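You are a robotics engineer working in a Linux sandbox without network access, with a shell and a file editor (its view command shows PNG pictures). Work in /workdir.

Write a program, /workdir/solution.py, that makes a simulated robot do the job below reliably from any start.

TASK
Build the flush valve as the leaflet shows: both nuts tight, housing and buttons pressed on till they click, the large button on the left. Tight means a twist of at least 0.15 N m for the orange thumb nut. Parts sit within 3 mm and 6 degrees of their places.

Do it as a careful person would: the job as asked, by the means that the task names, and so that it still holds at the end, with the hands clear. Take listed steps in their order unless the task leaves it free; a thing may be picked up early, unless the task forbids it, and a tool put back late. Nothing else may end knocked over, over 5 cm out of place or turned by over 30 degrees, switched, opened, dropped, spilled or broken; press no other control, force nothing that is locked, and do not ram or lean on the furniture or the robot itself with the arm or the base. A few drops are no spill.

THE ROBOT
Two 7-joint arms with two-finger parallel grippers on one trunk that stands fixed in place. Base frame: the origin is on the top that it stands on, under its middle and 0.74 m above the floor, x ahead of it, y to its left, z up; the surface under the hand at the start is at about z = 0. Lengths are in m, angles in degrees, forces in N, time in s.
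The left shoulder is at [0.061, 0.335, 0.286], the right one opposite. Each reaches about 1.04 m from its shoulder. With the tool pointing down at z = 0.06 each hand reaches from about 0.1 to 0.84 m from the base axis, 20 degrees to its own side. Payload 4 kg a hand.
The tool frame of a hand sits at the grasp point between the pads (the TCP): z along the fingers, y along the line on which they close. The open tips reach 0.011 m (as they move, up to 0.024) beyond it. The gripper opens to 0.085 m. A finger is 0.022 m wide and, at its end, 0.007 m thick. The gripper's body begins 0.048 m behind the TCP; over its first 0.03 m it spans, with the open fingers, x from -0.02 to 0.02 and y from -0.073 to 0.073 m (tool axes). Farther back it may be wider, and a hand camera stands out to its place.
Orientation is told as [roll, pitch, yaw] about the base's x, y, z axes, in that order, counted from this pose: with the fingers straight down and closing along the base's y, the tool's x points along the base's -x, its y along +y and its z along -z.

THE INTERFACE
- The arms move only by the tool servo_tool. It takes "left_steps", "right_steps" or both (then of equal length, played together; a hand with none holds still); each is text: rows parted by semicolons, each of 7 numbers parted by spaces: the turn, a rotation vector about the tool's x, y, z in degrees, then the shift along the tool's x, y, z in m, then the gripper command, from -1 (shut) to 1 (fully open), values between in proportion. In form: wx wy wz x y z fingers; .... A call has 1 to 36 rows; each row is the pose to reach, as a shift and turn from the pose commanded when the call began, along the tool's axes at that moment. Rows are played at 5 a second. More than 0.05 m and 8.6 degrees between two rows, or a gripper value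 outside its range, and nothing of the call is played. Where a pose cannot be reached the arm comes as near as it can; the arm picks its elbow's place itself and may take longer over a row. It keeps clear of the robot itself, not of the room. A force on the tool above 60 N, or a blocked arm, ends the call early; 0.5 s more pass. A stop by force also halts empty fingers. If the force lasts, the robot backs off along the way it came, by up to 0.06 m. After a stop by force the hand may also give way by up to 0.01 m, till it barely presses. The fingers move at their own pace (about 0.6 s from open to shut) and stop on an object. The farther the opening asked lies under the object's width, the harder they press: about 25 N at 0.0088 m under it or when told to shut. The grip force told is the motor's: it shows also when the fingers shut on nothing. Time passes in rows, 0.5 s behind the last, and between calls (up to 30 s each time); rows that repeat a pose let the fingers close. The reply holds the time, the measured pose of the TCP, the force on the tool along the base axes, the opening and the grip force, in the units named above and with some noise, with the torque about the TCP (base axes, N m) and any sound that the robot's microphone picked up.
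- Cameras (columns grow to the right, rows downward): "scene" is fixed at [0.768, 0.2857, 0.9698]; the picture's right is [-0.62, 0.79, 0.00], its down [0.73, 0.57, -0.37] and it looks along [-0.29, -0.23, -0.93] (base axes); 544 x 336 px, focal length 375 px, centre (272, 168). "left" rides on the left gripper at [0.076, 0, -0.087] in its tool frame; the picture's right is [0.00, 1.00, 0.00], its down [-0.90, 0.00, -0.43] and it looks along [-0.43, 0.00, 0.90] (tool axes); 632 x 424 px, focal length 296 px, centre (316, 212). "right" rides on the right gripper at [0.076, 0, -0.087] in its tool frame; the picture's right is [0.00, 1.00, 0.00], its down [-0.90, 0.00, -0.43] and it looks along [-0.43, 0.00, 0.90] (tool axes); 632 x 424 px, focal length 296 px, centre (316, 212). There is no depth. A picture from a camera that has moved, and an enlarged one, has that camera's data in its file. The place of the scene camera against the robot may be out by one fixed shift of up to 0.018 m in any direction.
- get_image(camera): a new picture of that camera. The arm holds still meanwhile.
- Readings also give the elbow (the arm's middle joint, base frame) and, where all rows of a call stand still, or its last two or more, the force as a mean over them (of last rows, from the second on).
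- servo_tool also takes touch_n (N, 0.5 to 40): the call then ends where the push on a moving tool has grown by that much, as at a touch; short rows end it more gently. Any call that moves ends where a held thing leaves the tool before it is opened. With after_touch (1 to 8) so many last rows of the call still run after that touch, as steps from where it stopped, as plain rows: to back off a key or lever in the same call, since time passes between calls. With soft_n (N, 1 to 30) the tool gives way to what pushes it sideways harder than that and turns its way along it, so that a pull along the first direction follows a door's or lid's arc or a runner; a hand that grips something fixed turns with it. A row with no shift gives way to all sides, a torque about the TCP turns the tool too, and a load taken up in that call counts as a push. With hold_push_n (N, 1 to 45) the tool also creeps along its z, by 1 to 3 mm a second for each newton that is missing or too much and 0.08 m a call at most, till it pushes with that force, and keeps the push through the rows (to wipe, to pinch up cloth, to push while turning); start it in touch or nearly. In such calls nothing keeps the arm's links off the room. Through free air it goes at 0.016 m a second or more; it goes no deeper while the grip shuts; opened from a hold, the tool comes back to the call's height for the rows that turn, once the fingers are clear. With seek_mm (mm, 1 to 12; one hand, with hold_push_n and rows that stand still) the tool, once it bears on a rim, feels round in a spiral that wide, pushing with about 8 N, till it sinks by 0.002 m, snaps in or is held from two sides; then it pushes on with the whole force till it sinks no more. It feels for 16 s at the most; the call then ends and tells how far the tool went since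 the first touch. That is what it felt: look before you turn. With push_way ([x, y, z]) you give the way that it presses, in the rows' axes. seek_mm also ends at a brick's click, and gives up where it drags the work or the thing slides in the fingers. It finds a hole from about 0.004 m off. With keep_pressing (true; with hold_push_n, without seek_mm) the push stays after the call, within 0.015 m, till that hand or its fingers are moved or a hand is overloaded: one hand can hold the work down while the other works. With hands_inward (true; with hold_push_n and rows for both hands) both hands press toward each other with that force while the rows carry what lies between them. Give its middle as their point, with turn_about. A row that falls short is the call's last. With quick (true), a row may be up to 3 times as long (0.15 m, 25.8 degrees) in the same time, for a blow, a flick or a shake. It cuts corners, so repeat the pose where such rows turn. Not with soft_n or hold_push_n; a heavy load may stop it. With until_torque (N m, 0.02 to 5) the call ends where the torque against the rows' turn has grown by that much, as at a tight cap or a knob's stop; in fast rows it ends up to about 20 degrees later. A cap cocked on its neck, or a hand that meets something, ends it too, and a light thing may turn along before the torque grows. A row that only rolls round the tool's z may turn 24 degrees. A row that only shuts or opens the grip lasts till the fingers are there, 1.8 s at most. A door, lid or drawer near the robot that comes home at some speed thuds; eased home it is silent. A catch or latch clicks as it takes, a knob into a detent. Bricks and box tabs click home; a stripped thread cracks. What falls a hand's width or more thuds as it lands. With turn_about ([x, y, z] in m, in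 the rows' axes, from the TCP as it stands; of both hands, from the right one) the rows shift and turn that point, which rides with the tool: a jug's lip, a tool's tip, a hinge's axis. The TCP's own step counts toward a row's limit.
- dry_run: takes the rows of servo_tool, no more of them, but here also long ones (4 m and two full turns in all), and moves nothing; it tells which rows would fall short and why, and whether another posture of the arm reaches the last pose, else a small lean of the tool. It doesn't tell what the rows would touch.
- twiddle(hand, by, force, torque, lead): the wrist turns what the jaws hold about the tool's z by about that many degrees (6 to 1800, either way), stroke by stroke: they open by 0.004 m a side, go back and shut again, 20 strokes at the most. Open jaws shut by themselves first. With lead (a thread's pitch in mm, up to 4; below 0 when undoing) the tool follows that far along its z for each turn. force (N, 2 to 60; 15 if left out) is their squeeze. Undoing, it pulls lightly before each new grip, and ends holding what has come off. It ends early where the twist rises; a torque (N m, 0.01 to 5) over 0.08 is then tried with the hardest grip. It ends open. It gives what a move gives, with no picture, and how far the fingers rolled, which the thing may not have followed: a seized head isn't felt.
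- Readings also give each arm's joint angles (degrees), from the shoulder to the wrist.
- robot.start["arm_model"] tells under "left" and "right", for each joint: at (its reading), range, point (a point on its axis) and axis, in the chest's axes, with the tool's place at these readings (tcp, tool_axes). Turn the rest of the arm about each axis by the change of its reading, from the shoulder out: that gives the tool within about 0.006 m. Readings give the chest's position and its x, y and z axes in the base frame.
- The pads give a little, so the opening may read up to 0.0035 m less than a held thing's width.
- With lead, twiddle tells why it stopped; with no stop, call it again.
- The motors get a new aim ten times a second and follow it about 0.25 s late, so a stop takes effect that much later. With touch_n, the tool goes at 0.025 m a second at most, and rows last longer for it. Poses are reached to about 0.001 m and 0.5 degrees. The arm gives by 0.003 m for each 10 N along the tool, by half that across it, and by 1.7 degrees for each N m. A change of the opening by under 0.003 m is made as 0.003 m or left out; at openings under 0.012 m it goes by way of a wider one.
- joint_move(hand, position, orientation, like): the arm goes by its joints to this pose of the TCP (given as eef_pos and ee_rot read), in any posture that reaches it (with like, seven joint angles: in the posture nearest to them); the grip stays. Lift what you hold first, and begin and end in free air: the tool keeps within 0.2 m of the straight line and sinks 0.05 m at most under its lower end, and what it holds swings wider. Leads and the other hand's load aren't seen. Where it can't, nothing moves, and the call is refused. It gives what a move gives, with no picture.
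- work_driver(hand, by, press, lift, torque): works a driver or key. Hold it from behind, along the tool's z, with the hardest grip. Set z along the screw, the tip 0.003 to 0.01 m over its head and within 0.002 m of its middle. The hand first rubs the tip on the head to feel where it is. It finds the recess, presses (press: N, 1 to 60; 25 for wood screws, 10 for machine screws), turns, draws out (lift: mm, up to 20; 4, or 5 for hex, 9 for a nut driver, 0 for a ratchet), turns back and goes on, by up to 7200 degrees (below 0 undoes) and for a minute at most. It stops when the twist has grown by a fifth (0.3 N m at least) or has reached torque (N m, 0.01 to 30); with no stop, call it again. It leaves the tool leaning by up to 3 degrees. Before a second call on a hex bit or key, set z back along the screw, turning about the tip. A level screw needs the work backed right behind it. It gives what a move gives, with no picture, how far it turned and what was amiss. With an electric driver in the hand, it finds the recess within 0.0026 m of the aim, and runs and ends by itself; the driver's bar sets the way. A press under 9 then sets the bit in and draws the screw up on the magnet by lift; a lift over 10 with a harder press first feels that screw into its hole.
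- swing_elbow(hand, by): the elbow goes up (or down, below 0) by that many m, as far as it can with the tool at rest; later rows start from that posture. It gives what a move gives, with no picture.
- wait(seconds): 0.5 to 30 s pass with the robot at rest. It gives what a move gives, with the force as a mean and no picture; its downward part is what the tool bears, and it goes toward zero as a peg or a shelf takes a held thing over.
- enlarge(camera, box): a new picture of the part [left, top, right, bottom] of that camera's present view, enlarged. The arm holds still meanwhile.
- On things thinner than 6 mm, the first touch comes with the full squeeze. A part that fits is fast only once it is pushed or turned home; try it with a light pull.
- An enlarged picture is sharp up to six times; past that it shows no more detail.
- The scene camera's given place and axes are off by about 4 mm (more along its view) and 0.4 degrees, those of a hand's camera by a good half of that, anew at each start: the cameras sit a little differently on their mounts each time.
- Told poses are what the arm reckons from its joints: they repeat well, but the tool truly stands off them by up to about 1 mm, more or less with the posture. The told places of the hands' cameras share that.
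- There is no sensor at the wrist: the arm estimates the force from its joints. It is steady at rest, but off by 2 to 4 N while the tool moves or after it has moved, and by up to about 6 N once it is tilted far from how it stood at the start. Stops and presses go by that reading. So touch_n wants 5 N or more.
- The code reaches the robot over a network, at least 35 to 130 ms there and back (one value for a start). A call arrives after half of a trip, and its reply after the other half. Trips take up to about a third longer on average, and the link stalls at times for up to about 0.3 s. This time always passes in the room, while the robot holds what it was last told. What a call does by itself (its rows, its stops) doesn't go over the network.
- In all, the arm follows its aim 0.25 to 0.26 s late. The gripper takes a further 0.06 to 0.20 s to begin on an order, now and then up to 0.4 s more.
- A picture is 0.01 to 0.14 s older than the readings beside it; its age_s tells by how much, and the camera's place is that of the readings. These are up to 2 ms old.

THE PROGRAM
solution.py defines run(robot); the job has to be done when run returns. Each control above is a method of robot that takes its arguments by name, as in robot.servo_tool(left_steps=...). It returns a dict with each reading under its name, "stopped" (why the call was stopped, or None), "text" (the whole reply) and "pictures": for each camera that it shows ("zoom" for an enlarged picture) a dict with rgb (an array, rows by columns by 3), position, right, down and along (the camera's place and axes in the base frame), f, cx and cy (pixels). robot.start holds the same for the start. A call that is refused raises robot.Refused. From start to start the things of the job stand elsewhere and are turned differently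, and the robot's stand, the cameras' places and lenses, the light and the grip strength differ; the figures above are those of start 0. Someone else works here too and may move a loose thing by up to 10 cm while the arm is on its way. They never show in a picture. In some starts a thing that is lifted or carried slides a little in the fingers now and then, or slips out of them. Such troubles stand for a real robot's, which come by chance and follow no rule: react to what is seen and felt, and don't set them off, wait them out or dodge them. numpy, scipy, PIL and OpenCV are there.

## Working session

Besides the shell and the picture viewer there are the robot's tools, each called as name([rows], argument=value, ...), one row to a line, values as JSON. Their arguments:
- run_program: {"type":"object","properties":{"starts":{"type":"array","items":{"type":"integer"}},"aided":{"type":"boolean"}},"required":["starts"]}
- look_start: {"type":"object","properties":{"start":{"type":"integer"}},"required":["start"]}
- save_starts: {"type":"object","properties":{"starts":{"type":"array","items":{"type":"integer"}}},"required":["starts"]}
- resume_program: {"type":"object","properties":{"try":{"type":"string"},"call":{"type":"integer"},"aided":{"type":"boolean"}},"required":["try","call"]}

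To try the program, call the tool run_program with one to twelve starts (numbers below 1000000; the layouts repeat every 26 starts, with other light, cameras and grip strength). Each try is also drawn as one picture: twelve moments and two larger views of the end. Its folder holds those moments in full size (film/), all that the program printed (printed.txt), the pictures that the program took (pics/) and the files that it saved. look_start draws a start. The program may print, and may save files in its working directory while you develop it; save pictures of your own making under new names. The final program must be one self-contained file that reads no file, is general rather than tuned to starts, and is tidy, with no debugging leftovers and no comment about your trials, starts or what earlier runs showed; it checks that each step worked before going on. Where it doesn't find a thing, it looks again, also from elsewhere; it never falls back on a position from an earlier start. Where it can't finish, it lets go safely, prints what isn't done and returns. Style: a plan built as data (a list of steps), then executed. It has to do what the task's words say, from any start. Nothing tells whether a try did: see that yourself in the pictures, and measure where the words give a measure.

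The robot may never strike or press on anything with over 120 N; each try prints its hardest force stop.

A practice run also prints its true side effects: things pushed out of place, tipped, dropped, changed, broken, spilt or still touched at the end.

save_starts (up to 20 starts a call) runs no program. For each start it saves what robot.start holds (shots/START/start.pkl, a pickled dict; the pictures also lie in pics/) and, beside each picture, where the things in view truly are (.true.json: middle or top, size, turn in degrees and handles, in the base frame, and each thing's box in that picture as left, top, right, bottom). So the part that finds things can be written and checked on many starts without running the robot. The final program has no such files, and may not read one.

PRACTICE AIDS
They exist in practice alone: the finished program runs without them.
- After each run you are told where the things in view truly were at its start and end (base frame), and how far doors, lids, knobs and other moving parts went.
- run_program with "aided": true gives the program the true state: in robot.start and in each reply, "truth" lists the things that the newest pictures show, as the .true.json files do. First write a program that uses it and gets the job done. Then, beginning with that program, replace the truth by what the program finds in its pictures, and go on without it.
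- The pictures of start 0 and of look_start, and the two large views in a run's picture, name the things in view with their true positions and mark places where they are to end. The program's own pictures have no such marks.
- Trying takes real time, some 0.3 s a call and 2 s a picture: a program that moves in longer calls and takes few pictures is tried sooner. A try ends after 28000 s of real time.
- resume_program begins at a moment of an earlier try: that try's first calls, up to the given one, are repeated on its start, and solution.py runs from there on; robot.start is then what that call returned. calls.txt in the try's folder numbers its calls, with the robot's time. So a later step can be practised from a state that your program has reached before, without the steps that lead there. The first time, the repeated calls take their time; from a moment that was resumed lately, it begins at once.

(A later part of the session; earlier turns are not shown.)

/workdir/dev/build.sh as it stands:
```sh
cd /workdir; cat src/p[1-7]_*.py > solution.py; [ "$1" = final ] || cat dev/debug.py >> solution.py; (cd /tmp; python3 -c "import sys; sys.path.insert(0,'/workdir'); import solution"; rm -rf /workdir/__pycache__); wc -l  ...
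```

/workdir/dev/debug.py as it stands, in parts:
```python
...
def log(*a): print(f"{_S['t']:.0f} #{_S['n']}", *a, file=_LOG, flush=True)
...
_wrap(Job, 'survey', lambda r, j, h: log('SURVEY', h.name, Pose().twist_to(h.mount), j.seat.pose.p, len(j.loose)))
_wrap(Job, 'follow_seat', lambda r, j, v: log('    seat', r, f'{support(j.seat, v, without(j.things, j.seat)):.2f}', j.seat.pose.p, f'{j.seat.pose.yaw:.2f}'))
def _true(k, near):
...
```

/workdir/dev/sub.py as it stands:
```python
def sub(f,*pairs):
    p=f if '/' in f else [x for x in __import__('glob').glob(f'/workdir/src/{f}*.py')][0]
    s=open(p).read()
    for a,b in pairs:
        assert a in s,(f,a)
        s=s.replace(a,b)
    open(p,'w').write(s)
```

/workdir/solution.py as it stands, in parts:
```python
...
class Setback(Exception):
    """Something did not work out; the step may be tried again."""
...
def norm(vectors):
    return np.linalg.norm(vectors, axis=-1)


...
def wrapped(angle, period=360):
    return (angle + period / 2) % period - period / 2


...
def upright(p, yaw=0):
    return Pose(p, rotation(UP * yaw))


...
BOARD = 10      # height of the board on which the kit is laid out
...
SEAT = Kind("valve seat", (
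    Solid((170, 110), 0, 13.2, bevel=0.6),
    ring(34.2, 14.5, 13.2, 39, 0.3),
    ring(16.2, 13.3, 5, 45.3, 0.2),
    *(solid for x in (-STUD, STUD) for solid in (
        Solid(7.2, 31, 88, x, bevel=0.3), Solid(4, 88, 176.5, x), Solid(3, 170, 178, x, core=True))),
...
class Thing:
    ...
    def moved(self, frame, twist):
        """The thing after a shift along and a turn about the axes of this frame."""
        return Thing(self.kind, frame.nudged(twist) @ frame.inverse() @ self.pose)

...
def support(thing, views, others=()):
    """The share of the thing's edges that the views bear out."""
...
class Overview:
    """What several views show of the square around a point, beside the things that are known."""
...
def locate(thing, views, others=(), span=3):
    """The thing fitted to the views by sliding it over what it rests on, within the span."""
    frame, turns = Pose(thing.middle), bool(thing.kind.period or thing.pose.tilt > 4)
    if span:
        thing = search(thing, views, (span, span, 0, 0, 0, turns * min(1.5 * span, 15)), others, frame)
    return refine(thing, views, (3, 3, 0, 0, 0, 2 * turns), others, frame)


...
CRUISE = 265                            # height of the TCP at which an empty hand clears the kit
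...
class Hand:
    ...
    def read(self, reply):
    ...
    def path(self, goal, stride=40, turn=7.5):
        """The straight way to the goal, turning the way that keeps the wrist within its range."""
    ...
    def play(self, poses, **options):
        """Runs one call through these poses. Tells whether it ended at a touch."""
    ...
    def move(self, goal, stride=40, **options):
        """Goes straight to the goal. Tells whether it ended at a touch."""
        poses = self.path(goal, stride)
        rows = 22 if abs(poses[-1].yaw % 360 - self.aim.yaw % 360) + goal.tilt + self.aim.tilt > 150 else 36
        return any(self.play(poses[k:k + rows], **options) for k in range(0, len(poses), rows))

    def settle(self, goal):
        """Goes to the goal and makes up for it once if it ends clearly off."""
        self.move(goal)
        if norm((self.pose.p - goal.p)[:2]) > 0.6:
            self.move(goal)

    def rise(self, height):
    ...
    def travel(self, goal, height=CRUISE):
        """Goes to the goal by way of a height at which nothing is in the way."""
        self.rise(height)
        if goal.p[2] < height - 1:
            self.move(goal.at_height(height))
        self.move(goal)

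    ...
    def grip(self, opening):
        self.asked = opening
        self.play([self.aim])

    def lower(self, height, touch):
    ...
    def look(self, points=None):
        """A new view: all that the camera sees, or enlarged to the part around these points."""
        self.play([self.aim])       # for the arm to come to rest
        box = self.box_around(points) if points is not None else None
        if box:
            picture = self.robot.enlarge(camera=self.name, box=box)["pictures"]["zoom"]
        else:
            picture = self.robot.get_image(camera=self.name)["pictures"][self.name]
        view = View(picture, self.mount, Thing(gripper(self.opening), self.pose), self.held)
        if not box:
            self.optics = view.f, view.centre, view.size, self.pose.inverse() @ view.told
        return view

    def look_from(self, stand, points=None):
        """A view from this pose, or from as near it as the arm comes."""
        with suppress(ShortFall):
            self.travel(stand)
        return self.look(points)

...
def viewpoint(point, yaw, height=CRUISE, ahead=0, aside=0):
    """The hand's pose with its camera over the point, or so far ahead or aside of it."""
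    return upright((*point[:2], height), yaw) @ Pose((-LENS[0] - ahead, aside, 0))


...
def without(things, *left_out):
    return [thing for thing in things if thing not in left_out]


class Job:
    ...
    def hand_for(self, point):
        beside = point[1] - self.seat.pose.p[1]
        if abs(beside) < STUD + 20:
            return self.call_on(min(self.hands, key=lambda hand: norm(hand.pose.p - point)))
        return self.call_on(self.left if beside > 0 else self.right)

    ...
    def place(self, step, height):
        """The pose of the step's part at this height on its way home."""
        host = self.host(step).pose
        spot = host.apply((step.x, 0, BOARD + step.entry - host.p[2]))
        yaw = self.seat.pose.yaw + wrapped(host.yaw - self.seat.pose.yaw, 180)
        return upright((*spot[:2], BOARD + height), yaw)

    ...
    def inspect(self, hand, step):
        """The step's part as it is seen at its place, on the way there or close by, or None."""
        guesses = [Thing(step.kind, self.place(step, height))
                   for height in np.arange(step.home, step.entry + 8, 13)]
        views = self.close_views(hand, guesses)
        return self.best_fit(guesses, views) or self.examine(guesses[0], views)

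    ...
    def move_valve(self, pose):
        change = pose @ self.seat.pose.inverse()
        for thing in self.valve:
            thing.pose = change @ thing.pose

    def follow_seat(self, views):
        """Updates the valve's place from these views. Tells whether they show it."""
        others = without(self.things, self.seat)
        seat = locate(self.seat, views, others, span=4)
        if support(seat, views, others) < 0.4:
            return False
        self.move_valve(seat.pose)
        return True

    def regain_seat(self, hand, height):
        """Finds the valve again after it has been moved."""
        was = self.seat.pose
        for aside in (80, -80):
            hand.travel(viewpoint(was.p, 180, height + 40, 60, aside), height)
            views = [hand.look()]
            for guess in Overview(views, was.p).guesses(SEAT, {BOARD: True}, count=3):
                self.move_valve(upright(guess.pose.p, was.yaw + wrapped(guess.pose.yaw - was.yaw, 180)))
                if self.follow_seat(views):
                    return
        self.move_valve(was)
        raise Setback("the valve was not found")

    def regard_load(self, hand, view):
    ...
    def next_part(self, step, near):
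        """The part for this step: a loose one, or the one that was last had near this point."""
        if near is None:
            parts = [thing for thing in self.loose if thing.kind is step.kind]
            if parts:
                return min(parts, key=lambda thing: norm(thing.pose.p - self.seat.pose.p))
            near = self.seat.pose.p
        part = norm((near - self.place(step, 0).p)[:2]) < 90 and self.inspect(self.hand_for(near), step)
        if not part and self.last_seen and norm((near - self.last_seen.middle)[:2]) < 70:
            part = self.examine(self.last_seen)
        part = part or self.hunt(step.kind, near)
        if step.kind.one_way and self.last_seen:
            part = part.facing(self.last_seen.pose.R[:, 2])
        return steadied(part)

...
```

```bash
cd /workdir && grep -h "  seat True\|  seat False" runs/028*/log.txt runs/029*/log.txt runs/030*/log.txt | awk '{print $5}' | sort -n | awk '{a[NR]=$1} END{print NR, a[1],a[2],a[3],a[5],a[10],a[int(NR/20)],a[int(NR/2)]}'; grep -c "since the first touch" runs/028*/log.txt runs/029*/log.txt runs/030*/log.txt | awk -F: '{s+=$2} END{print s, NR}'; grep -h -B3 "since the first touch" runs/028*/log.txt runs/029*/log.txt runs/030*/log.txt | grep "lower\|first touch" | sed 's/  */ /g; s/the .... tool went since the first touch//; s/the ..... tool went since the first touch//' | cut -c1-120 | grep -v "^--" | awk '/servo/{print prev; print} {prev=$0}'
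```

```text
543 0.60 0.60 0.63 0.65 0.67 0.73 0.85
18 30
222 #134 lower guide bridge to 117.7 got 160.1
227 #135 servo_tool 9 2 [460.6 -35.5 139.7] F [ 0.3 -0.9 1. ] it sank and bears again, or is {'': [-0.0002, 0.0003, -0.0
388 #243 lower top bridge to 152.0 got 164.2
397 #244 servo_tool 9 2 [459.5 15.4 183.4] F [1.6 1.6 0.5] it sank and bears again, or is {'': [0.0, 0.0006, -0.0089]} ,
339 #218 lower spacer sleeve to 92.0 got 164.2
346 #219 servo_tool 9 2 [460.2 121. 165.9] F [-0.1 -0.4 0.2] it sank and bears again, or is {'': [-0.0017, 0.0004, -0.06
430 #277 lower top bridge to 152.0 got 161.5
434 #278 servo_tool 9 2 [460. 65. 183.5] F [-1.1 -1.7 -1. ] it sank and bears again, or is {'': [-0.0013, 0.0005, -0.005
387 #252 lower spacer sleeve to 92.0 got 164.8
394 #253 servo_tool 9 2 [459.6 -90.6 167.4] F [-2.6 -2.2 0.7] it sank and bears again, or is {'': [-0.0011, 0.0003, -0.0
434 #283 lower spacer sleeve to 92.0 got 164.6
441 #284 servo_tool 9 2 [459.5 21.5 166.8] F [-2. -3.9 2.4] it sank and bears again, or is {'': [0.0004, -0.0003, -0.068
555 #357 lower top bridge to 152.0 got 160.1
572 #358 servo_tool 9 2 [460.8 -33.7 183.3] F [-4.4 1.7 8. ] {'': [0.0006, 0.0018, -0.0035]} nce the first touch: [0.000
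313 #215 lower guide bridge to 116.7 got 160.4
319 #216 servo_tool 9 2 [460.5 -35.8 140.1] F [ 0.1 -1.2 0.3] it sank and bears again, or is {'': [-0.0003, 0.0, -0.0473
397 #271 lower spacer sleeve to 92.0 got 165.1
418 #272 servo_tool 9 2 [461.7 -89.6 163.8] F [-4.4 0.4 9.9] {'': [0.0004, 0.0002, 0.0]} went since the first touch: [0.
547 #363 lower top bridge to 152.0 got 162.2
564 #364 servo_tool 9 2 [460.7 -34.5 198.6] F [ 0. -1.9 8.4] {'': [0.0, 0.0016, -0.0055]} went since the first touch: [0
1264 #638 lower large button to 185.0 got 190.7
1266 #639 servo_tool 9 3 [461.3 -47.5 229.8] F [-0.8 -1. 2.5] it sank and bears again, or is {'': [-0.0006, 0.0001, -0.0
433 #285 lower top bridge to 152.0 got 157.5
450 #286 servo_tool 9 2 [459.7 -3.8 191.8] F [-0.6 -0.3 5.4] {'': [-0.0008, 0.0016, -0.0002]} ent since the first touch:
366 #227 lower spacer sleeve to 92.0 got 163.8
388 #228 servo_tool 9 2 [460.6 21.9 166.6] F [-3.7 -0.1 7.5] {'': [0.0003, -0.0001, -0.0002]} nce the first touch: [0.00
478 #288 lower top bridge to 152.0 got 159.0
494 #289 servo_tool 9 2 [460.2 -35. 189.1] F [-0.6 -1.8 1.6] it sank and bears again, or is {'': [-0.0004, 0.0001, -0.00
1589 #589 lower button housing to 171.0 got 179.9
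1594 #590 servo_tool 9 3 [460.3 -33.7 209.9] F [-0.5 1.1 1.7] it sank and bears again, or is {'': [-0.0012, 0.0008, -0.0
515 #327 lower top bridge to 152.0 got 158.1
532 #328 servo_tool 9 2 [460.1 -64.7 189.9] F [-1.8 0.9 7.7] {'': [0.0005, 0.0015, -0.0025]} ince the first touch: [0.00
732 #467 lower thumb nut to 170.0 got 177.5
750 #468 servo_tool 9 3 [461.3 25.4 205.9] F [0.7 2.6 8.1] {'': [0.0012, 0.0045, -0.0005]} ince the first touch: [0.0012
114 #53 lower seal to 42.6 got 46.0
128 #54 servo_tool 9 3 [445.2 -49. 80.1] F [ 0. 0.4 -1.4] it sank and bears again, or is {'': [-0.0012, -0.002, -0.0029]
```

```bash
cd /workdir && python3 - <<'E'
import sys; sys.path.insert(0,'dev')
from sub import sub
sub('p5',
('''    def settle(self, goal):
        """Goes to the goal and makes up for it once if it ends clearly off."""
        self.move(goal)
        if norm((self.pose.p - goal.p)[:2]) > 0.6:
            self.move(goal)
''','''    def rest(self):
        """Lets the arm come to a standstill."""
        self.play([self.aim])

    def settle(self, goal):
        """Goes to the goal, and makes up for it if it comes to rest clearly off."""
        for _ in range(3):
            self.move(goal)
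            self.rest()
            if norm((self.pose.p - goal.p)[:2]) < 0.5:
                return
'''),
("        self.play([self.aim])       # for the arm to come to rest\n","        self.rest()\n"),
("""        self.asked = opening
        self.play([self.aim])
""","""        self.asked = opening
        self.rest()
"""),
("""    def look_from(self, stand, points=None):""","""    def look_from(self, stand, points=None, height=CRUISE):"""),
("""            self.travel(stand)
        return self.look(points)""","""            self.travel(stand, height)
        return self.look(points)"""))
sub('p7',
('''        """Updates the valve's place from these views. Tells whether they show it."""
        others = without(self.things, self.seat)
        seat = locate(self.seat, views, others, span=4)
        if support(seat, views, others) < 0.4:
            return False
        self.move_valve(seat.pose)
        return True

    def regain_seat(self, hand, height):
        """Finds the valve again after it has been moved."""
        was = self.seat.pose
        for aside in (80, -80):
            hand.travel(viewpoint(was.p, 180, height + 40, 60, aside), height)
            views = [hand.look()]
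            for guess in Overview(views, was.p).guesses(SEAT, {BOARD: True}, count=3):
                self.move_valve(upright(guess.pose.p, was.yaw + wrapped(guess.pose.yaw - was.yaw, 180)))
                if self.follow_seat(views):
                    return
        self.move_valve(was)
        raise Setback("the valve was not found")
''','''        """Updates the valve's place from these views. Tells how well they show it: 0 if they do not."""
        others = without(self.things, self.seat)
        seat = locate(self.seat, views, others, span=4)
        if (score := support(seat, views, others)) < 0.5:
            return 0
        self.move_valve(seat.pose)
        return score

    def regain_seat(self, hand, height=CRUISE):
        """Finds the valve again, in case it has been moved."""
        was, scores = self.seat.pose, {}
        for aside in (-80, 80)[::hand.side]:
            views = [hand.look_from(viewpoint(was.p, 180, height + 20, 60, aside), height=height)]
            guesses = Overview(views, was.p).guesses(SEAT, {BOARD: True}, count=3)
            for pose in (was, *(guess.pose for guess in guesses)):
                self.move_valve(upright(pose.p, was.yaw + wrapped(pose.yaw - was.yaw, 180)))
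                score = self.follow_seat(views)
                scores[self.seat.pose] = score
            self.move_valve(max(scores, key=scores.get))
            if any(scores.values()):
                return
        raise Setback("the valve was not found")
'''),
("""            near = self.seat.pose.p
        part = norm((near - self.place(step, 0).p)[:2]) < 90 and self.inspect(self.hand_for(near), step)
""","""            near = self.seat.pose.p
        part = None
        if norm((near - self.place(step, 0).p)[:2]) < 90:
            hand = self.hand_for(near)
            with suppress(Setback):
                self.regain_seat(hand)
            part = self.inspect(hand, step)
"""))
s=open('dev/debug.py').read()
s=s.replace("log('    seat', r,","log('    seat', bool(r),")
open('dev/debug.py','w').write(s)
E
sh dev/build.sh; cat dev/inject.py >> solution.py
```

```text
1530 solution.py
```

run_program(starts=[94,95,96,97,98,99,100,101], aided=true)

```text
start 94: the program ran to its end; ended at 1791 s after 1005 calls; force stops 0; side effects: cart bathroom was pushed out of place; picture: runs/032_start94/film.png
truly, at the start (base frame, m): red valve seal middle [0.545, -0.08, 0.022], turned 90.0 degrees; grey overflow tube middle [0.375, -0.08, 0.085], turned 90.0 degrees; large blue float middle [0.46, -0.08, 0.025], turned 90.0 degrees; small green float middle [0.55, 0.205, 0.022], turned 90.0 degrees; yellow guide bridge middle [0.505, -0.197, 0.022], turned 180.0 degrees; black top bridge middle [0.505, 0.34, 0.03], turned 180.0 degrees; white spacer sleeve middle [0.375, -0.16, 0.04], turned 90.0 degrees; white spacer sleeve middle [0.375, -0.225, 0.04], turned 90.0 degrees; orange thumb nut middle [0.475, 0.2, 0.018], turned 90.0 degrees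; orange thumb nut middle [0.475, 0.262, 0.018], turned 90.0 degrees; white button housing middle [0.38, 0.215, 0.024], turned 90.0 degrees; large chrome button middle [0.375, 0.293, 0.021], turned 90.0 degrees; small chrome button middle [0.375, 0.351, 0.021], turned 90.0 degrees; valve seat middle [0.46, 0.065, 0.099], turned 90.0 degrees; flush valve kit board middle [0.46, 0.065, 0.012], turned 90.0 degrees; valve leaflet middle [0.18, 0.009, 0.133], turned 85.0 degrees
truly, at the end (base frame, m): large blue float middle [0.46, 0.065, 0.076], turned 87.0 degrees; small green float middle [0.46, 0.065, 0.118], turned 37.0 degrees; yellow guide bridge middle [0.459, 0.065, 0.102], turned -91.0 degrees; black top bridge middle [0.46, 0.065, 0.178], turned -91.0 degrees; orange thumb nut middle [0.46, 0.121, 0.182], turned -161.0 degrees; orange thumb nut middle [0.459, 0.009, 0.182], turned -79.0 degrees; white button housing middle [0.46, 0.065, 0.188], turned 89.0 degrees; large chrome button middle [0.46, 0.053, 0.206], turned 90.0 degrees; small chrome button middle [0.46, -0.135, 0.021], turned 27.0 degrees; bathroom cleaner spray middle [0.373, -0.679, 0.25], turned 28.0 degrees; sanitiser spray middle [0.258, -0.681, 0.25], turned -5.0 degrees; teal work t-shirt middle [0.239, -0.394, 0.046], its own corners (two of the hem, then the upper outer ends) [[0.196, -0.492, 0.002], [0.214, -0.46, 0.001], [0.279, -0.49, 0.031], [0.264, -0.49, 0.004]], the middle of its top edge [0.261, -0.335, 0.079], 12% lying open; floor cleaner spray middle [0.394, -0.767, 0.25], turned -5.0 degrees; orange towel middle [0.257, 0.512, 0.021], its own corners [[0.282, 0.563, 0.003], [0.149, 0.636, 0.011], [0.151, 0.569, 0.023], [0.395, 0.504, 0.003]], 28% lying open; degreaser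 spray middle [0.264, -0.776, 0.25], turned 0.0 degrees; glass cleaner spray middle [0.128, -0.69, 0.25], turned -6.0 degrees
Trying again: dropped for practice.
Trying again: the thumb nut has to be stood up first.
Trying again: the thumb nut has to be stood up first.
Trying again: dropped for practice.
Trying again: dropped for practice.
Trying again: the left arm did not get where it was sent: it fell short.
Trying again: the part slipped out of the fingers.
Trying again: the small button is not where it was.
Trying again: the small button is not where it was.
Trying again: the left arm did not get where it was sent: it fell short.
Trying again: the left arm did not get where it was sent: it fell short.
Trying again: the small button has to be stood up first.
Trying again: the small button is not where it was.
Trying again: the small button has to be stood up first.
Trying again: the small button is not where it was.
Trying again: the small button has to be stood up first.
Trying again: the small button does not click.
Trying again: the right arm did not get where it was sent: it fell short.
Stopped: the small button could not be fitted. Not fitted: small button.

start 95: the program ran to its end; ended at 1973 s after 881 calls; force stops 0; side effects: none; picture: runs/032_start95/film.png
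truly, at the start (base frame, m): red valve seal middle [0.545, -0.18, 0.022], turned 90.0 degrees; grey overflow tube middle [0.375, -0.18, 0.085], turned 90.0 degrees; large blue float middle [0.46, -0.18, 0.025], turned 90.0 degrees; small green float middle [0.55, 0.105, 0.022], turned 90.0 degrees; yellow guide bridge middle [0.505, -0.297, 0.022], turned 180.0 degrees; black top bridge middle [0.505, 0.24, 0.03], turned 180.0 degrees; white spacer sleeve middle [0.375, -0.26, 0.04], turned 90.0 degrees; white spacer sleeve middle [0.375, -0.325, 0.04], turned 90.0 degrees; orange thumb nut middle [0.475, 0.1, 0.018], turned 90.0 degrees; orange thumb nut middle [0.475, 0.162, 0.018], turned 90.0 degrees; white button housing middle [0.38, 0.115, 0.024], turned 90.0 degrees; large chrome button middle [0.375, 0.193, 0.021], turned 90.0 degrees; small chrome button middle [0.375, 0.251, 0.021], turned 90.0 degrees; valve seat middle [0.46, -0.035, 0.099], turned 90.0 degrees; flush valve kit board middle [0.46, -0.035, 0.012], turned 90.0 degrees; valve leaflet middle [0.179, -0.006, 0.133], turned 96.0 degrees
truly, at the end (base frame, m): red valve seal middle [0.459, -0.034, 0.054], turned 31.0 degrees; grey overflow tube middle [0.461, -0.034, 0.114], turned 135.0 degrees; large blue float middle [0.461, -0.035, 0.076], turned 90.0 degrees; small green float middle [0.461, -0.035, 0.118], turned 39.0 degrees; yellow guide bridge middle [0.461, -0.034, 0.102], turned -90.0 degrees; black top bridge middle [0.461, -0.035, 0.178], turned 90.0 degrees; white spacer sleeve middle [0.461, -0.09, 0.136], turned 72.0 degrees; white spacer sleeve middle [0.46, 0.021, 0.136], turned 135.0 degrees; orange thumb nut middle [0.46, 0.021, 0.182], turned -131.0 degrees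; orange thumb nut middle [0.46, -0.091, 0.182], turned -126.0 degrees; white button housing middle [0.311, -0.011, 0.022], turned 75.0 degrees; large chrome button middle [0.375, 0.193, 0.021], turned 90.0 degrees; small chrome button middle [0.375, 0.251, 0.021], turned 90.0 degrees; orange towel middle [0.258, 0.419, 0.023], its own corners [[0.282, 0.464, 0.003], [0.149, 0.535, 0.011], [0.145, 0.469, 0.025], [0.395, 0.408, 0.003]], 26% lying open; teal work t-shirt middle [0.239, -0.494, 0.046], its own corners (two of the hem, then the upper outer ends) [[0.196, -0.592, 0.002], [0.214, -0.56, 0.001], [0.279, -0.59, 0.031], [0.264, -0.59, 0.004]], the middle of its top edge [0.261, -0.435, 0.079], 12% lying open; bathroom cleaner spray middle [0.387, -0.772, 0.25], turned -8.0 degrees
Trying again: the part slipped out of the fingers.
Trying again: dropped for practice.
Trying again: dropped for practice.
Trying again: the thumb nut has to be stood up first.
Trying again: the left arm did not get where it was sent: it fell short.
Trying again: the left arm did not get where it was sent: it fell short.
Trying again: the left arm did not get where it was sent: it fell short.
Trying again: the left arm did not get where it was sent: it fell short.
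Trying again: the left arm did not get where it was sent: it fell short.
Trying again: the left arm did not get where it was sent: it fell short.
Trying again: the left arm did not get where it was sent: it fell short.
Trying again: the left arm did not get where it was sent: it fell short.
Trying again: the left arm did not get where it was sent: it fell short.
Trying again: the part slipped out of the fingers.
Trying again: dropped for practice.
Trying again: the button housing is not where it was.
Trying again: the left arm did not get where it was sent: it fell short.
Trying again: the button housing is not where it was.
Trying again: the left arm did not get where it was sent: it fell short.
Trying again: the button housing is not where it was.
Trying again: the left arm did not get where it was sent: it fell short.
Trying again: the button housing is not where it was.
Trying again: the left arm did not get where it was sent: it fell short.
Trying again: the right arm did not get where it was sent: it fell short.
Trying again: the button housing is not where it was.
Trying again: the left arm did not get where it was sent: it fell short.
Trying again: the right arm did not get where it was sent: it fell short.
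Trying again: the fingers met something at the button housing.
Stopped: the button housing could not be fitted. Not fitted: button housing, large button, small button.

start 96: the program ran to its end; ended at 1564 s after 840 calls; force stops 0; side effects: none; picture: runs/032_start96/film.png
truly, at the start (base frame, m): red valve seal middle [0.545, -0.18, 0.022], turned 90.0 degrees; grey overflow tube middle [0.375, -0.18, 0.085], turned 90.0 degrees; large blue float middle [0.46, -0.18, 0.025], turned 90.0 degrees; small green float middle [0.55, 0.105, 0.022], turned 90.0 degrees; yellow guide bridge middle [0.505, -0.297, 0.022], turned 180.0 degrees; black top bridge middle [0.505, 0.24, 0.03], turned -180.0 degrees; white spacer sleeve middle [0.375, -0.26, 0.04], turned 90.0 degrees; white spacer sleeve middle [0.375, -0.325, 0.04], turned 90.0 degrees; orange thumb nut middle [0.475, 0.1, 0.018], turned 90.0 degrees; orange thumb nut middle [0.475, 0.162, 0.018], turned 90.0 degrees; white button housing middle [0.38, 0.115, 0.024], turned 90.0 degrees; large chrome button middle [0.375, 0.193, 0.021], turned 90.0 degrees; small chrome button middle [0.375, 0.251, 0.021], turned 90.0 degrees; valve seat middle [0.46, -0.035, 0.099], turned 90.0 degrees; flush valve kit board middle [0.46, -0.035, 0.012], turned 90.0 degrees; valve leaflet middle [0.159, -0.004, 0.133], turned 91.0 degrees
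truly, at the end (base frame, m): red valve seal middle [0.459, -0.035, 0.054], turned 30.0 degrees; grey overflow tube middle [0.46, -0.035, 0.114], turned 45.0 degrees; large blue float middle [0.461, -0.036, 0.076], turned 90.0 degrees; small green float middle [0.461, -0.036, 0.118], turned 142.0 degrees; yellow guide bridge middle [0.46, -0.036, 0.102], turned 90.0 degrees; black top bridge middle [0.46, -0.035, 0.178], turned 90.0 degrees; white spacer sleeve middle [0.46, -0.091, 0.136], turned 30.0 degrees; white spacer sleeve middle [0.459, 0.021, 0.136], turned 30.0 degrees; orange thumb nut middle [0.46, 0.021, 0.182], turned -102.0 degrees; orange thumb nut middle [0.46, -0.091, 0.182], turned -15.0 degrees; white button housing middle [0.46, -0.035, 0.188], turned 90.0 degrees; large chrome button middle [0.46, -0.047, 0.206], turned 79.0 degrees; small chrome button middle [0.46, -0.018, 0.206], turned 0.0 degrees; orange towel middle [0.258, 0.42, 0.023], its own corners [[0.282, 0.464, 0.003], [0.149, 0.535, 0.011], [0.145, 0.469, 0.025], [0.395, 0.408, 0.003]], 26% lying open; teal work t-shirt middle [0.239, -0.494, 0.046], its own corners (two of the hem, then the upper outer ends) [[0.196, -0.592, 0.002], [0.215, -0.56, 0.001], [0.279, -0.59, 0.031], [0.264, -0.59, 0.004]], the middle of its top edge [0.261, -0.435, 0.079], 12% lying open; bathroom cleaner spray middle [0.387, -0.772, 0.25], turned -8.0 degrees
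Trying again: dropped for practice.
Trying again: the thumb nut is not where it was.
Trying again: dropped for practice.
Trying again: the thumb nut has to be stood up first.
Trying again: the thumb nut is not where it was.
Trying again: the thumb nut has to be stood up first.
Trying again: the thumb nut has to be stood up first.
Trying again: dropped for practice.
Trying again: the part slipped out of the fingers.
The valve is built.

start 97: the program ran to its end; ended at 2079 s after 1215 calls; force stops 0; side effects: none; picture: runs/032_start97/film.png
truly, at the start (base frame, m): red valve seal middle [0.545, -0.08, 0.022], turned 90.0 degrees; grey overflow tube middle [0.375, -0.08, 0.085], turned 90.0 degrees; large blue float middle [0.46, -0.08, 0.025], turned 90.0 degrees; small green float middle [0.55, 0.205, 0.022], turned 90.0 degrees; yellow guide bridge middle [0.505, -0.197, 0.022], turned 180.0 degrees; black top bridge middle [0.505, 0.34, 0.03], turned -180.0 degrees; white spacer sleeve middle [0.375, -0.16, 0.04], turned 90.0 degrees; white spacer sleeve middle [0.375, -0.225, 0.04], turned 90.0 degrees; orange thumb nut middle [0.475, 0.2, 0.018], turned 90.0 degrees; orange thumb nut middle [0.475, 0.262, 0.018], turned 90.0 degrees; white button housing middle [0.38, 0.215, 0.024], turned 90.0 degrees; large chrome button middle [0.375, 0.293, 0.021], turned 90.0 degrees; small chrome button middle [0.375, 0.351, 0.021], turned 90.0 degrees; valve seat middle [0.46, 0.065, 0.099], turned 90.0 degrees; flush valve kit board middle [0.46, 0.065, 0.012], turned 90.0 degrees; valve leaflet middle [0.172, -0.007, 0.133], turned 93.0 degrees
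truly, at the end (base frame, m): grey overflow tube middle [0.46, 0.066, 0.114], turned 135.0 degrees; large blue float middle [0.461, 0.065, 0.076], turned 91.0 degrees; small green float middle [0.46, 0.066, 0.118], turned 37.0 degrees; yellow guide bridge middle [0.461, 0.066, 0.102], turned -90.0 degrees; black top bridge middle [0.46, 0.065, 0.178], turned 90.0 degrees; white spacer sleeve middle [0.461, 0.121, 0.136], turned 30.0 degrees; orange thumb nut middle [0.46, 0.121, 0.182], turned -104.0 degrees; orange thumb nut middle [0.491, 0.215, 0.018], turned -178.0 degrees; white button housing middle [0.38, 0.215, 0.024], turned 90.0 degrees; large chrome button middle [0.375, 0.293, 0.021], turned 90.0 degrees; small chrome button middle [0.375, 0.351, 0.021], turned 90.0 degrees; bathroom cleaner spray middle [0.387, -0.672, 0.25], turned -8.0 degrees; sanitiser spray middle [0.258, -0.681, 0.25], turned -5.0 degrees; teal work t-shirt middle [0.239, -0.394, 0.046], its own corners (two of the hem, then the upper outer ends) [[0.196, -0.492, 0.002], [0.215, -0.46, 0.001], [0.279, -0.49, 0.031], [0.264, -0.49, 0.004]], the middle of its top edge [0.261, -0.335, 0.079], 12% lying open; floor cleaner spray middle [0.394, -0.766, 0.25], turned -5.0 degrees; orange towel middle [0.258, 0.52, 0.023], its own corners [[0.282, 0.564, 0.003], [0.149, 0.635, 0.011], [0.145, 0.569, 0.025], [0.395, 0.508, 0.003]], 26% lying open
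Trying again: dropped for practice.
Trying again: the left arm did not get where it was sent: it fell short.
Trying again: the left arm did not get where it was sent: it fell short.
Trying again: the left arm did not get where it was sent: it fell short.
Trying again: the left arm did not get where it was sent: it fell short.
Trying again: dropped for practice.
Trying again: the left arm did not get where it was sent: it fell short.
Trying again: the left arm did not get where it was sent: it fell short.
Trying again: the thumb nut has to be stood up first.
Trying again: the thumb nut has to be stood up first.
Trying again: the thumb nut has to be stood up first.
Trying again: the thumb nut has to be stood up first.
Trying again: dropped for practice.
Trying again: the left arm did not get where it was sent: it fell short.
Trying again: the left arm did not get where it was sent: it fell short.
Trying again: the left arm did not get where it was sent: it fell short.
Trying again: the left arm did not get where it was sent: it fell short.
Trying again: the left arm did not get where it was sent: it fell short.
Trying again: the left arm did not get where it was sent: it fell short.
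Trying again: the left arm did not get where it was sent: it fell short.
Trying again: the left arm did not get where it was sent: it fell short.
Trying again: the left arm did not get where it was sent: it fell short.
Trying again: the left arm did not get where it was sent: it fell short.
Trying again: the left arm did not get where it was sent: it fell short.
Trying again: the left arm did not get where it was sent: it fell short.
Trying again: the left arm did not get where it was sent: it fell short.
Stopped: the thumb nut could not be fitted. Not fitted: thumb nut, button housing, large button, small button.

start 98: the program ran to its end; ended at 1829 s after 966 calls; force stops 0; side effects: none; picture: runs/032_start98/film.png
truly, at the start (base frame, m): red valve seal middle [0.545, -0.18, 0.022], turned 90.0 degrees; grey overflow tube middle [0.375, -0.18, 0.085], turned 90.0 degrees; large blue float middle [0.46, -0.18, 0.025], turned 90.0 degrees; small green float middle [0.55, 0.105, 0.022], turned 90.0 degrees; yellow guide bridge middle [0.505, -0.297, 0.022], turned 180.0 degrees; black top bridge middle [0.505, 0.24, 0.03], turned 180.0 degrees; white spacer sleeve middle [0.375, -0.26, 0.04], turned 90.0 degrees; white spacer sleeve middle [0.375, -0.325, 0.04], turned 90.0 degrees; orange thumb nut middle [0.475, 0.1, 0.018], turned 90.0 degrees; orange thumb nut middle [0.475, 0.162, 0.018], turned 90.0 degrees; white button housing middle [0.38, 0.115, 0.024], turned 90.0 degrees; large chrome button middle [0.375, 0.193, 0.021], turned 90.0 degrees; small chrome button middle [0.375, 0.251, 0.021], turned 90.0 degrees; valve seat middle [0.46, -0.035, 0.099], turned 90.0 degrees; valve leaflet middle [0.2, -0.026, 0.133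], turned 92.0 degrees; flush valve kit board middle [0.46, -0.035, 0.012], turned 90.0 degrees
truly, at the end (base frame, m): red valve seal middle [0.459, -0.035, 0.054], turned 60.0 degrees; large blue float middle [0.461, -0.035, 0.076], turned 89.0 degrees; small green float middle [0.46, -0.035, 0.118], turned 142.0 degrees; yellow guide bridge middle [0.46, -0.035, 0.102], turned -90.0 degrees; black top bridge middle [0.46, -0.035, 0.178], turned 90.0 degrees; white spacer sleeve middle [0.46, -0.091, 0.136], turned 150.0 degrees; white spacer sleeve middle [0.461, 0.021, 0.136], turned 30.0 degrees; orange thumb nut middle [0.46, 0.021, 0.182], turned -131.0 degrees; orange thumb nut middle [0.46, -0.091, 0.182], turned 109.0 degrees; white button housing middle [0.46, -0.035, 0.188], turned 90.0 degrees; large chrome button middle [0.46, -0.048, 0.206], turned 90.0 degrees; small chrome button middle [0.46, -0.019, 0.206], turned 14.0 degrees; orange towel middle [0.258, 0.419, 0.023], its own corners [[0.282, 0.464, 0.003], [0.149, 0.535, 0.011], [0.145, 0.469, 0.025], [0.395, 0.408, 0.003]], 26% lying open; teal work t-shirt middle [0.239, -0.494, 0.046], its own corners (two of the hem, then the upper outer ends) [[0.196, -0.592, 0.002], [0.214, -0.56, 0.001], [0.279, -0.59, 0.031], [0.264, -0.59, 0.004]], the middle of its top edge [0.261, -0.435, 0.079], 12% lying open; bathroom cleaner spray middle [0.387, -0.772, 0.25], turned -8.0 degrees; sanitiser spray middle [0.258, -0.781, 0.25], turned -5.0 degrees
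Trying again: dropped for practice.
Trying again: the thumb nut has to be stood up first.
Trying again: the thumb nut has to be stood up first.
Trying again: the thumb nut has to be stood up first.
Trying again: dropped for practice.
Trying again: dropped for practice.
Trying again: the small button is not where it was.
Trying again: the small button is not where it was.
Trying again: the small button has to be stood up first.
The valve is built.

start 99: the program ran to its end; ended at 1815 s after 997 calls; force stops 0; side effects: none; picture: runs/032_start99/film.png
truly, at the start (base frame, m): red valve seal middle [0.545, -0.18, 0.022], turned 90.0 degrees; grey overflow tube middle [0.375, -0.18, 0.085], turned 90.0 degrees; large blue float middle [0.46, -0.18, 0.025], turned 90.0 degrees; small green float middle [0.55, 0.105, 0.022], turned 90.0 degrees; yellow guide bridge middle [0.505, -0.297, 0.022], turned 180.0 degrees; black top bridge middle [0.505, 0.24, 0.03], turned 180.0 degrees; white spacer sleeve middle [0.375, -0.26, 0.04], turned 90.0 degrees; white spacer sleeve middle [0.375, -0.325, 0.04], turned 90.0 degrees; orange thumb nut middle [0.475, 0.1, 0.018], turned 90.0 degrees; orange thumb nut middle [0.475, 0.162, 0.018], turned 90.0 degrees; white button housing middle [0.38, 0.115, 0.024], turned 90.0 degrees; large chrome button middle [0.375, 0.193, 0.021], turned 90.0 degrees; small chrome button middle [0.375, 0.251, 0.021], turned 90.0 degrees; valve seat middle [0.46, -0.035, 0.099], turned 90.0 degrees; flush valve kit board middle [0.46, -0.035, 0.012], turned 90.0 degrees; valve leaflet middle [0.18, 0.001, 0.133], turned 92.0 degrees
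truly, at the end (base frame, m): red valve seal middle [0.459, -0.035, 0.054], turned 32.0 degrees; large blue float middle [0.46, -0.035, 0.076], turned 90.0 degrees; small green float middle [0.459, -0.034, 0.118], turned 143.0 degrees; yellow guide bridge middle [0.46, -0.035, 0.102], turned 90.0 degrees; black top bridge middle [0.46, -0.035, 0.178], turned 90.0 degrees; white spacer sleeve middle [0.46, -0.091, 0.136], turned 30.0 degrees; white spacer sleeve middle [0.46, 0.021, 0.136], turned 150.0 degrees; orange thumb nut middle [0.46, 0.021, 0.182], turned 20.0 degrees; orange thumb nut middle [0.46, -0.091, 0.182], turned 26.0 degrees; white button housing middle [0.46, -0.035, 0.188], turned 90.0 degrees; large chrome button middle [0.46, -0.048, 0.206], turned 89.0 degrees; small chrome button middle [0.46, -0.019, 0.206], turned -176.0 degrees; orange towel middle [0.258, 0.419, 0.023], its own corners [[0.282, 0.464, 0.003], [0.149, 0.535, 0.011], [0.145, 0.469, 0.025], [0.395, 0.408, 0.003]], 26% lying open; teal work t-shirt middle [0.239, -0.494, 0.046], its own corners (two of the hem, then the upper outer ends) [[0.196, -0.592, 0.002], [0.214, -0.56, 0.001], [0.279, -0.59, 0.031], [0.264, -0.59, 0.004]], the middle of its top edge [0.261, -0.435, 0.079], 12% lying open; bathroom cleaner spray middle [0.387, -0.772, 0.25], turned -8.0 degrees; sanitiser spray middle [0.258, -0.781, 0.25], turned -5.0 degrees
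Trying again: the part slipped out of the fingers.
Trying again: dropped for practice.
Trying again: dropped for practice.
Trying again: the thumb nut has to be stood up first.
Trying again: the thumb nut has to be stood up first.
Trying again: the thumb nut has to be stood up first.
Trying again: the part slipped out of the fingers.
Trying again: dropped for practice.
Trying again: the thumb nut is not where it was.
Trying again: the thumb nut has to be stood up first.
Trying again: the thumb nut is not where it was.
Trying again: dropped for practice.
Trying again: dropped for practice.
The valve is built.

start 100: the program ran to its end; ended at 1306 s after 701 calls; force stops 0; side effects: none; picture: runs/032_start100/film.png
truly, at the start (base frame, m): red valve seal middle [0.545, -0.13, 0.022], turned 90.0 degrees; grey overflow tube middle [0.375, -0.13, 0.085], turned 90.0 degrees; large blue float middle [0.46, -0.13, 0.025], turned 90.0 degrees; small green float middle [0.55, 0.155, 0.022], turned 90.0 degrees; yellow guide bridge middle [0.505, -0.247, 0.022], turned 180.0 degrees; black top bridge middle [0.505, 0.29, 0.03], turned 180.0 degrees; white spacer sleeve middle [0.375, -0.21, 0.04], turned 90.0 degrees; white spacer sleeve middle [0.375, -0.275, 0.04], turned 90.0 degrees; orange thumb nut middle [0.475, 0.15, 0.018], turned 90.0 degrees; orange thumb nut middle [0.475, 0.212, 0.018], turned 90.0 degrees; white button housing middle [0.38, 0.165, 0.024], turned 90.0 degrees; large chrome button middle [0.375, 0.243, 0.021], turned 90.0 degrees; small chrome button middle [0.375, 0.301, 0.021], turned 90.0 degrees; valve leaflet middle [0.176, -0.037, 0.133], turned 92.0 degrees; valve seat middle [0.46, 0.015, 0.099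], turned 90.0 degrees; flush valve kit board middle [0.46, 0.015, 0.012], turned 90.0 degrees
truly, at the end (base frame, m): grey overflow tube middle [0.461, 0.014, 0.114], turned 45.0 degrees; large blue float middle [0.461, 0.014, 0.076], turned 90.0 degrees; small green float middle [0.462, 0.014, 0.118], turned 37.0 degrees; yellow guide bridge middle [0.461, 0.016, 0.102], turned -90.0 degrees; black top bridge middle [0.461, 0.014, 0.178], turned 90.0 degrees; white spacer sleeve middle [0.461, -0.041, 0.136], turned 150.0 degrees; white spacer sleeve middle [0.461, 0.071, 0.136], turned 149.0 degrees; orange thumb nut middle [0.46, 0.071, 0.182], turned -129.0 degrees; orange thumb nut middle [0.46, -0.041, 0.182], turned -87.0 degrees; white button housing middle [0.461, 0.014, 0.188], turned 90.0 degrees; large chrome button middle [0.461, 0.002, 0.206], turned 90.0 degrees; small chrome button middle [0.461, 0.031, 0.206], turned -180.0 degrees; bathroom cleaner spray middle [0.387, -0.722, 0.25], turned -8.0 degrees; teal work t-shirt middle [0.239, -0.444, 0.046], its own corners (two of the hem, then the upper outer ends) [[0.196, -0.542, 0.002], [0.214, -0.51, 0.001], [0.279, -0.54, 0.031], [0.264, -0.54, 0.004]], the middle of its top edge [0.261, -0.385, 0.079], 12% lying open; orange towel middle [0.258, 0.469, 0.023], its own corners [[0.282, 0.514, 0.003], [0.149, 0.585, 0.011], [0.145, 0.519, 0.025], [0.395, 0.458, 0.003]], 26% lying open; sanitiser spray middle [0.258, -0.731, 0.25], turned -5.0 degrees
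Trying again: dropped for practice.
Trying again: dropped for practice.
Trying again: dropped for practice.
Trying again: dropped for practice.
The valve is built.

start 101: the program ran to its end; ended at 310 s after 141 calls; force stops 0; side effects: fv seal on the floor; picture: runs/032_start101/film.png
truly, at the start (base frame, m): red valve seal middle [0.545, -0.08, 0.022], turned 90.0 degrees; grey overflow tube middle [0.375, -0.08, 0.085], turned 90.0 degrees; large blue float middle [0.46, -0.08, 0.025], turned 90.0 degrees; small green float middle [0.55, 0.205, 0.022], turned 90.0 degrees; yellow guide bridge middle [0.505, -0.197, 0.022], turned 180.0 degrees; black top bridge middle [0.505, 0.34, 0.03], turned -180.0 degrees; white spacer sleeve middle [0.375, -0.16, 0.04], turned 90.0 degrees; white spacer sleeve middle [0.375, -0.225, 0.04], turned 90.0 degrees; orange thumb nut middle [0.475, 0.2, 0.018], turned 90.0 degrees; orange thumb nut middle [0.475, 0.262, 0.018], turned 90.0 degrees; white button housing middle [0.38, 0.215, 0.024], turned 90.0 degrees; large chrome button middle [0.375, 0.293, 0.021], turned 90.0 degrees; small chrome button middle [0.375, 0.351, 0.021], turned 90.0 degrees; valve leaflet middle [0.18, 0.003, 0.133], turned 91.0 degrees; valve seat middle [0.46, 0.065, 0.099], turned 90.0 degrees; flush valve kit board middle [0.46, 0.065, 0.012], turned 90.0 degrees
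truly, at the end (base frame, m): grey overflow tube middle [0.375, -0.08, 0.085], turned 90.0 degrees; large blue float middle [0.46, -0.08, 0.025], turned 90.0 degrees; small green float middle [0.55, 0.205, 0.022], turned 90.0 degrees; yellow guide bridge middle [0.505, -0.197, 0.022], turned 180.0 degrees; black top bridge middle [0.505, 0.34, 0.03], turned 180.0 degrees; white spacer sleeve middle [0.375, -0.16, 0.04], turned 90.0 degrees; white spacer sleeve middle [0.375, -0.225, 0.04], turned 90.0 degrees; orange thumb nut middle [0.475, 0.2, 0.018], turned 90.0 degrees; orange thumb nut middle [0.475, 0.262, 0.018], turned 90.0 degrees; white button housing middle [0.38, 0.215, 0.024], turned 90.0 degrees; large chrome button middle [0.375, 0.293, 0.021], turned 90.0 degrees; small chrome button middle [0.375, 0.351, 0.021], turned 90.0 degrees; bathroom cleaner spray middle [0.387, -0.672, 0.25], turned -8.0 degrees; sanitiser spray middle [0.258, -0.681, 0.25], turned -5.0 degrees; teal work t-shirt middle [0.239, -0.394, 0.046], its own corners (two of the hem, then the upper outer ends) [[0.196, -0.492, 0.002], [0.215, -0.46, 0.001], [0.279, -0.49, 0.031], [0.264, -0.49, 0.004]], the middle of its top edge [0.261, -0.335, 0.079], 12% lying open; floor cleaner spray middle [0.394, -0.766, 0.25], turned -5.0 degrees
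Trying again: the part slipped out of the fingers.
Stopped: the seal was not found. Not fitted: seal, overflow tube, large float, guide bridge, spacer sleeve, spacer sleeve, small float, top bridge, thumb nut, thumb nut, button housing, large button, small button.
```

```bash
cd /workdir; ls; ls src dev runs | head -150; wc -l src/*
```

```text
dev
mont.py
pics
runs
shots
solution.py
src
start0
tab.py
dev:
base.py
brief.sh
build.sh
core0.py
debug.py
geo.py
geo2.py
geo3.py
hand0.py
hm.py
inject.py
m.py
m19.pkl
mounts.pkl
prof.py
src_v1
src_v2a
src_v2b
src_v2c
sub.py
t1.py
t2.py
t3.py
t4.py
t_cal.py
t_chance.py
t_close.py
t_dims.py
t_grip.py
t_house.py
t_hunt.py
t_ins.py
t_lee.py
t_margin.py
t_ov.py
t_show.py
t_surv.py
util.py
x_reach.py
x_settle.py
x_side.py

runs:
002_start1
004_start3
005_start3
006_start3
007_start1
008_start1
009_start1
010_start1
011_start1
012_start1
013_start1
014_start1
015_start1
016_start1
017_start1
018_start28
018_start29
018_start30
018_start32
018_start35
018_start37
019_start40
019_start41
019_start42
019_start43
019_start44
019_start45
019_start46
019_start47
020_start30
020_start35
020_start42
021_start48
021_start49
021_start50
021_start51
022_start52
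022_start53
022_start54
022_start55
022_start56
022_start57
022_start58
022_start59
023_start52
024_start57
024_start58
024_start60
024_start61
025_start57
025_start58
025_start60
025_start61
026_start58
027_start57
027_start58
027_start60
027_start61
027_start62
027_start63
028_start64
028_start65
028_start66
028_start67
028_start68
028_start69
028_start70
028_start71
028_start72
028_start73
028_start74
028_start75
029_start76
029_start77
029_start78
029_start79
029_start80
029_start81
029_start82
029_start83
029_start84
029_start85
030_start86
030_start87
030_start88
030_start89
030_start90
030_start91
030_start92
030_start93
031_start76
031_start89
032_start100
032_start101
032_start94
032_start95
032_start96
032_start97
032_start98
032_start99

src:
p1_geometry.py
p2_kit.py
p3_vision.py
p4_find.py
  213 src/p1_geometry.py
  150 src/p2_kit.py
  194 src/p3_vision.py
  170 src/p4_find.py
  240 src/p5_hand.py
   37 src/p6_plan.py
  458 src/p7_job.py
 1462 total
```

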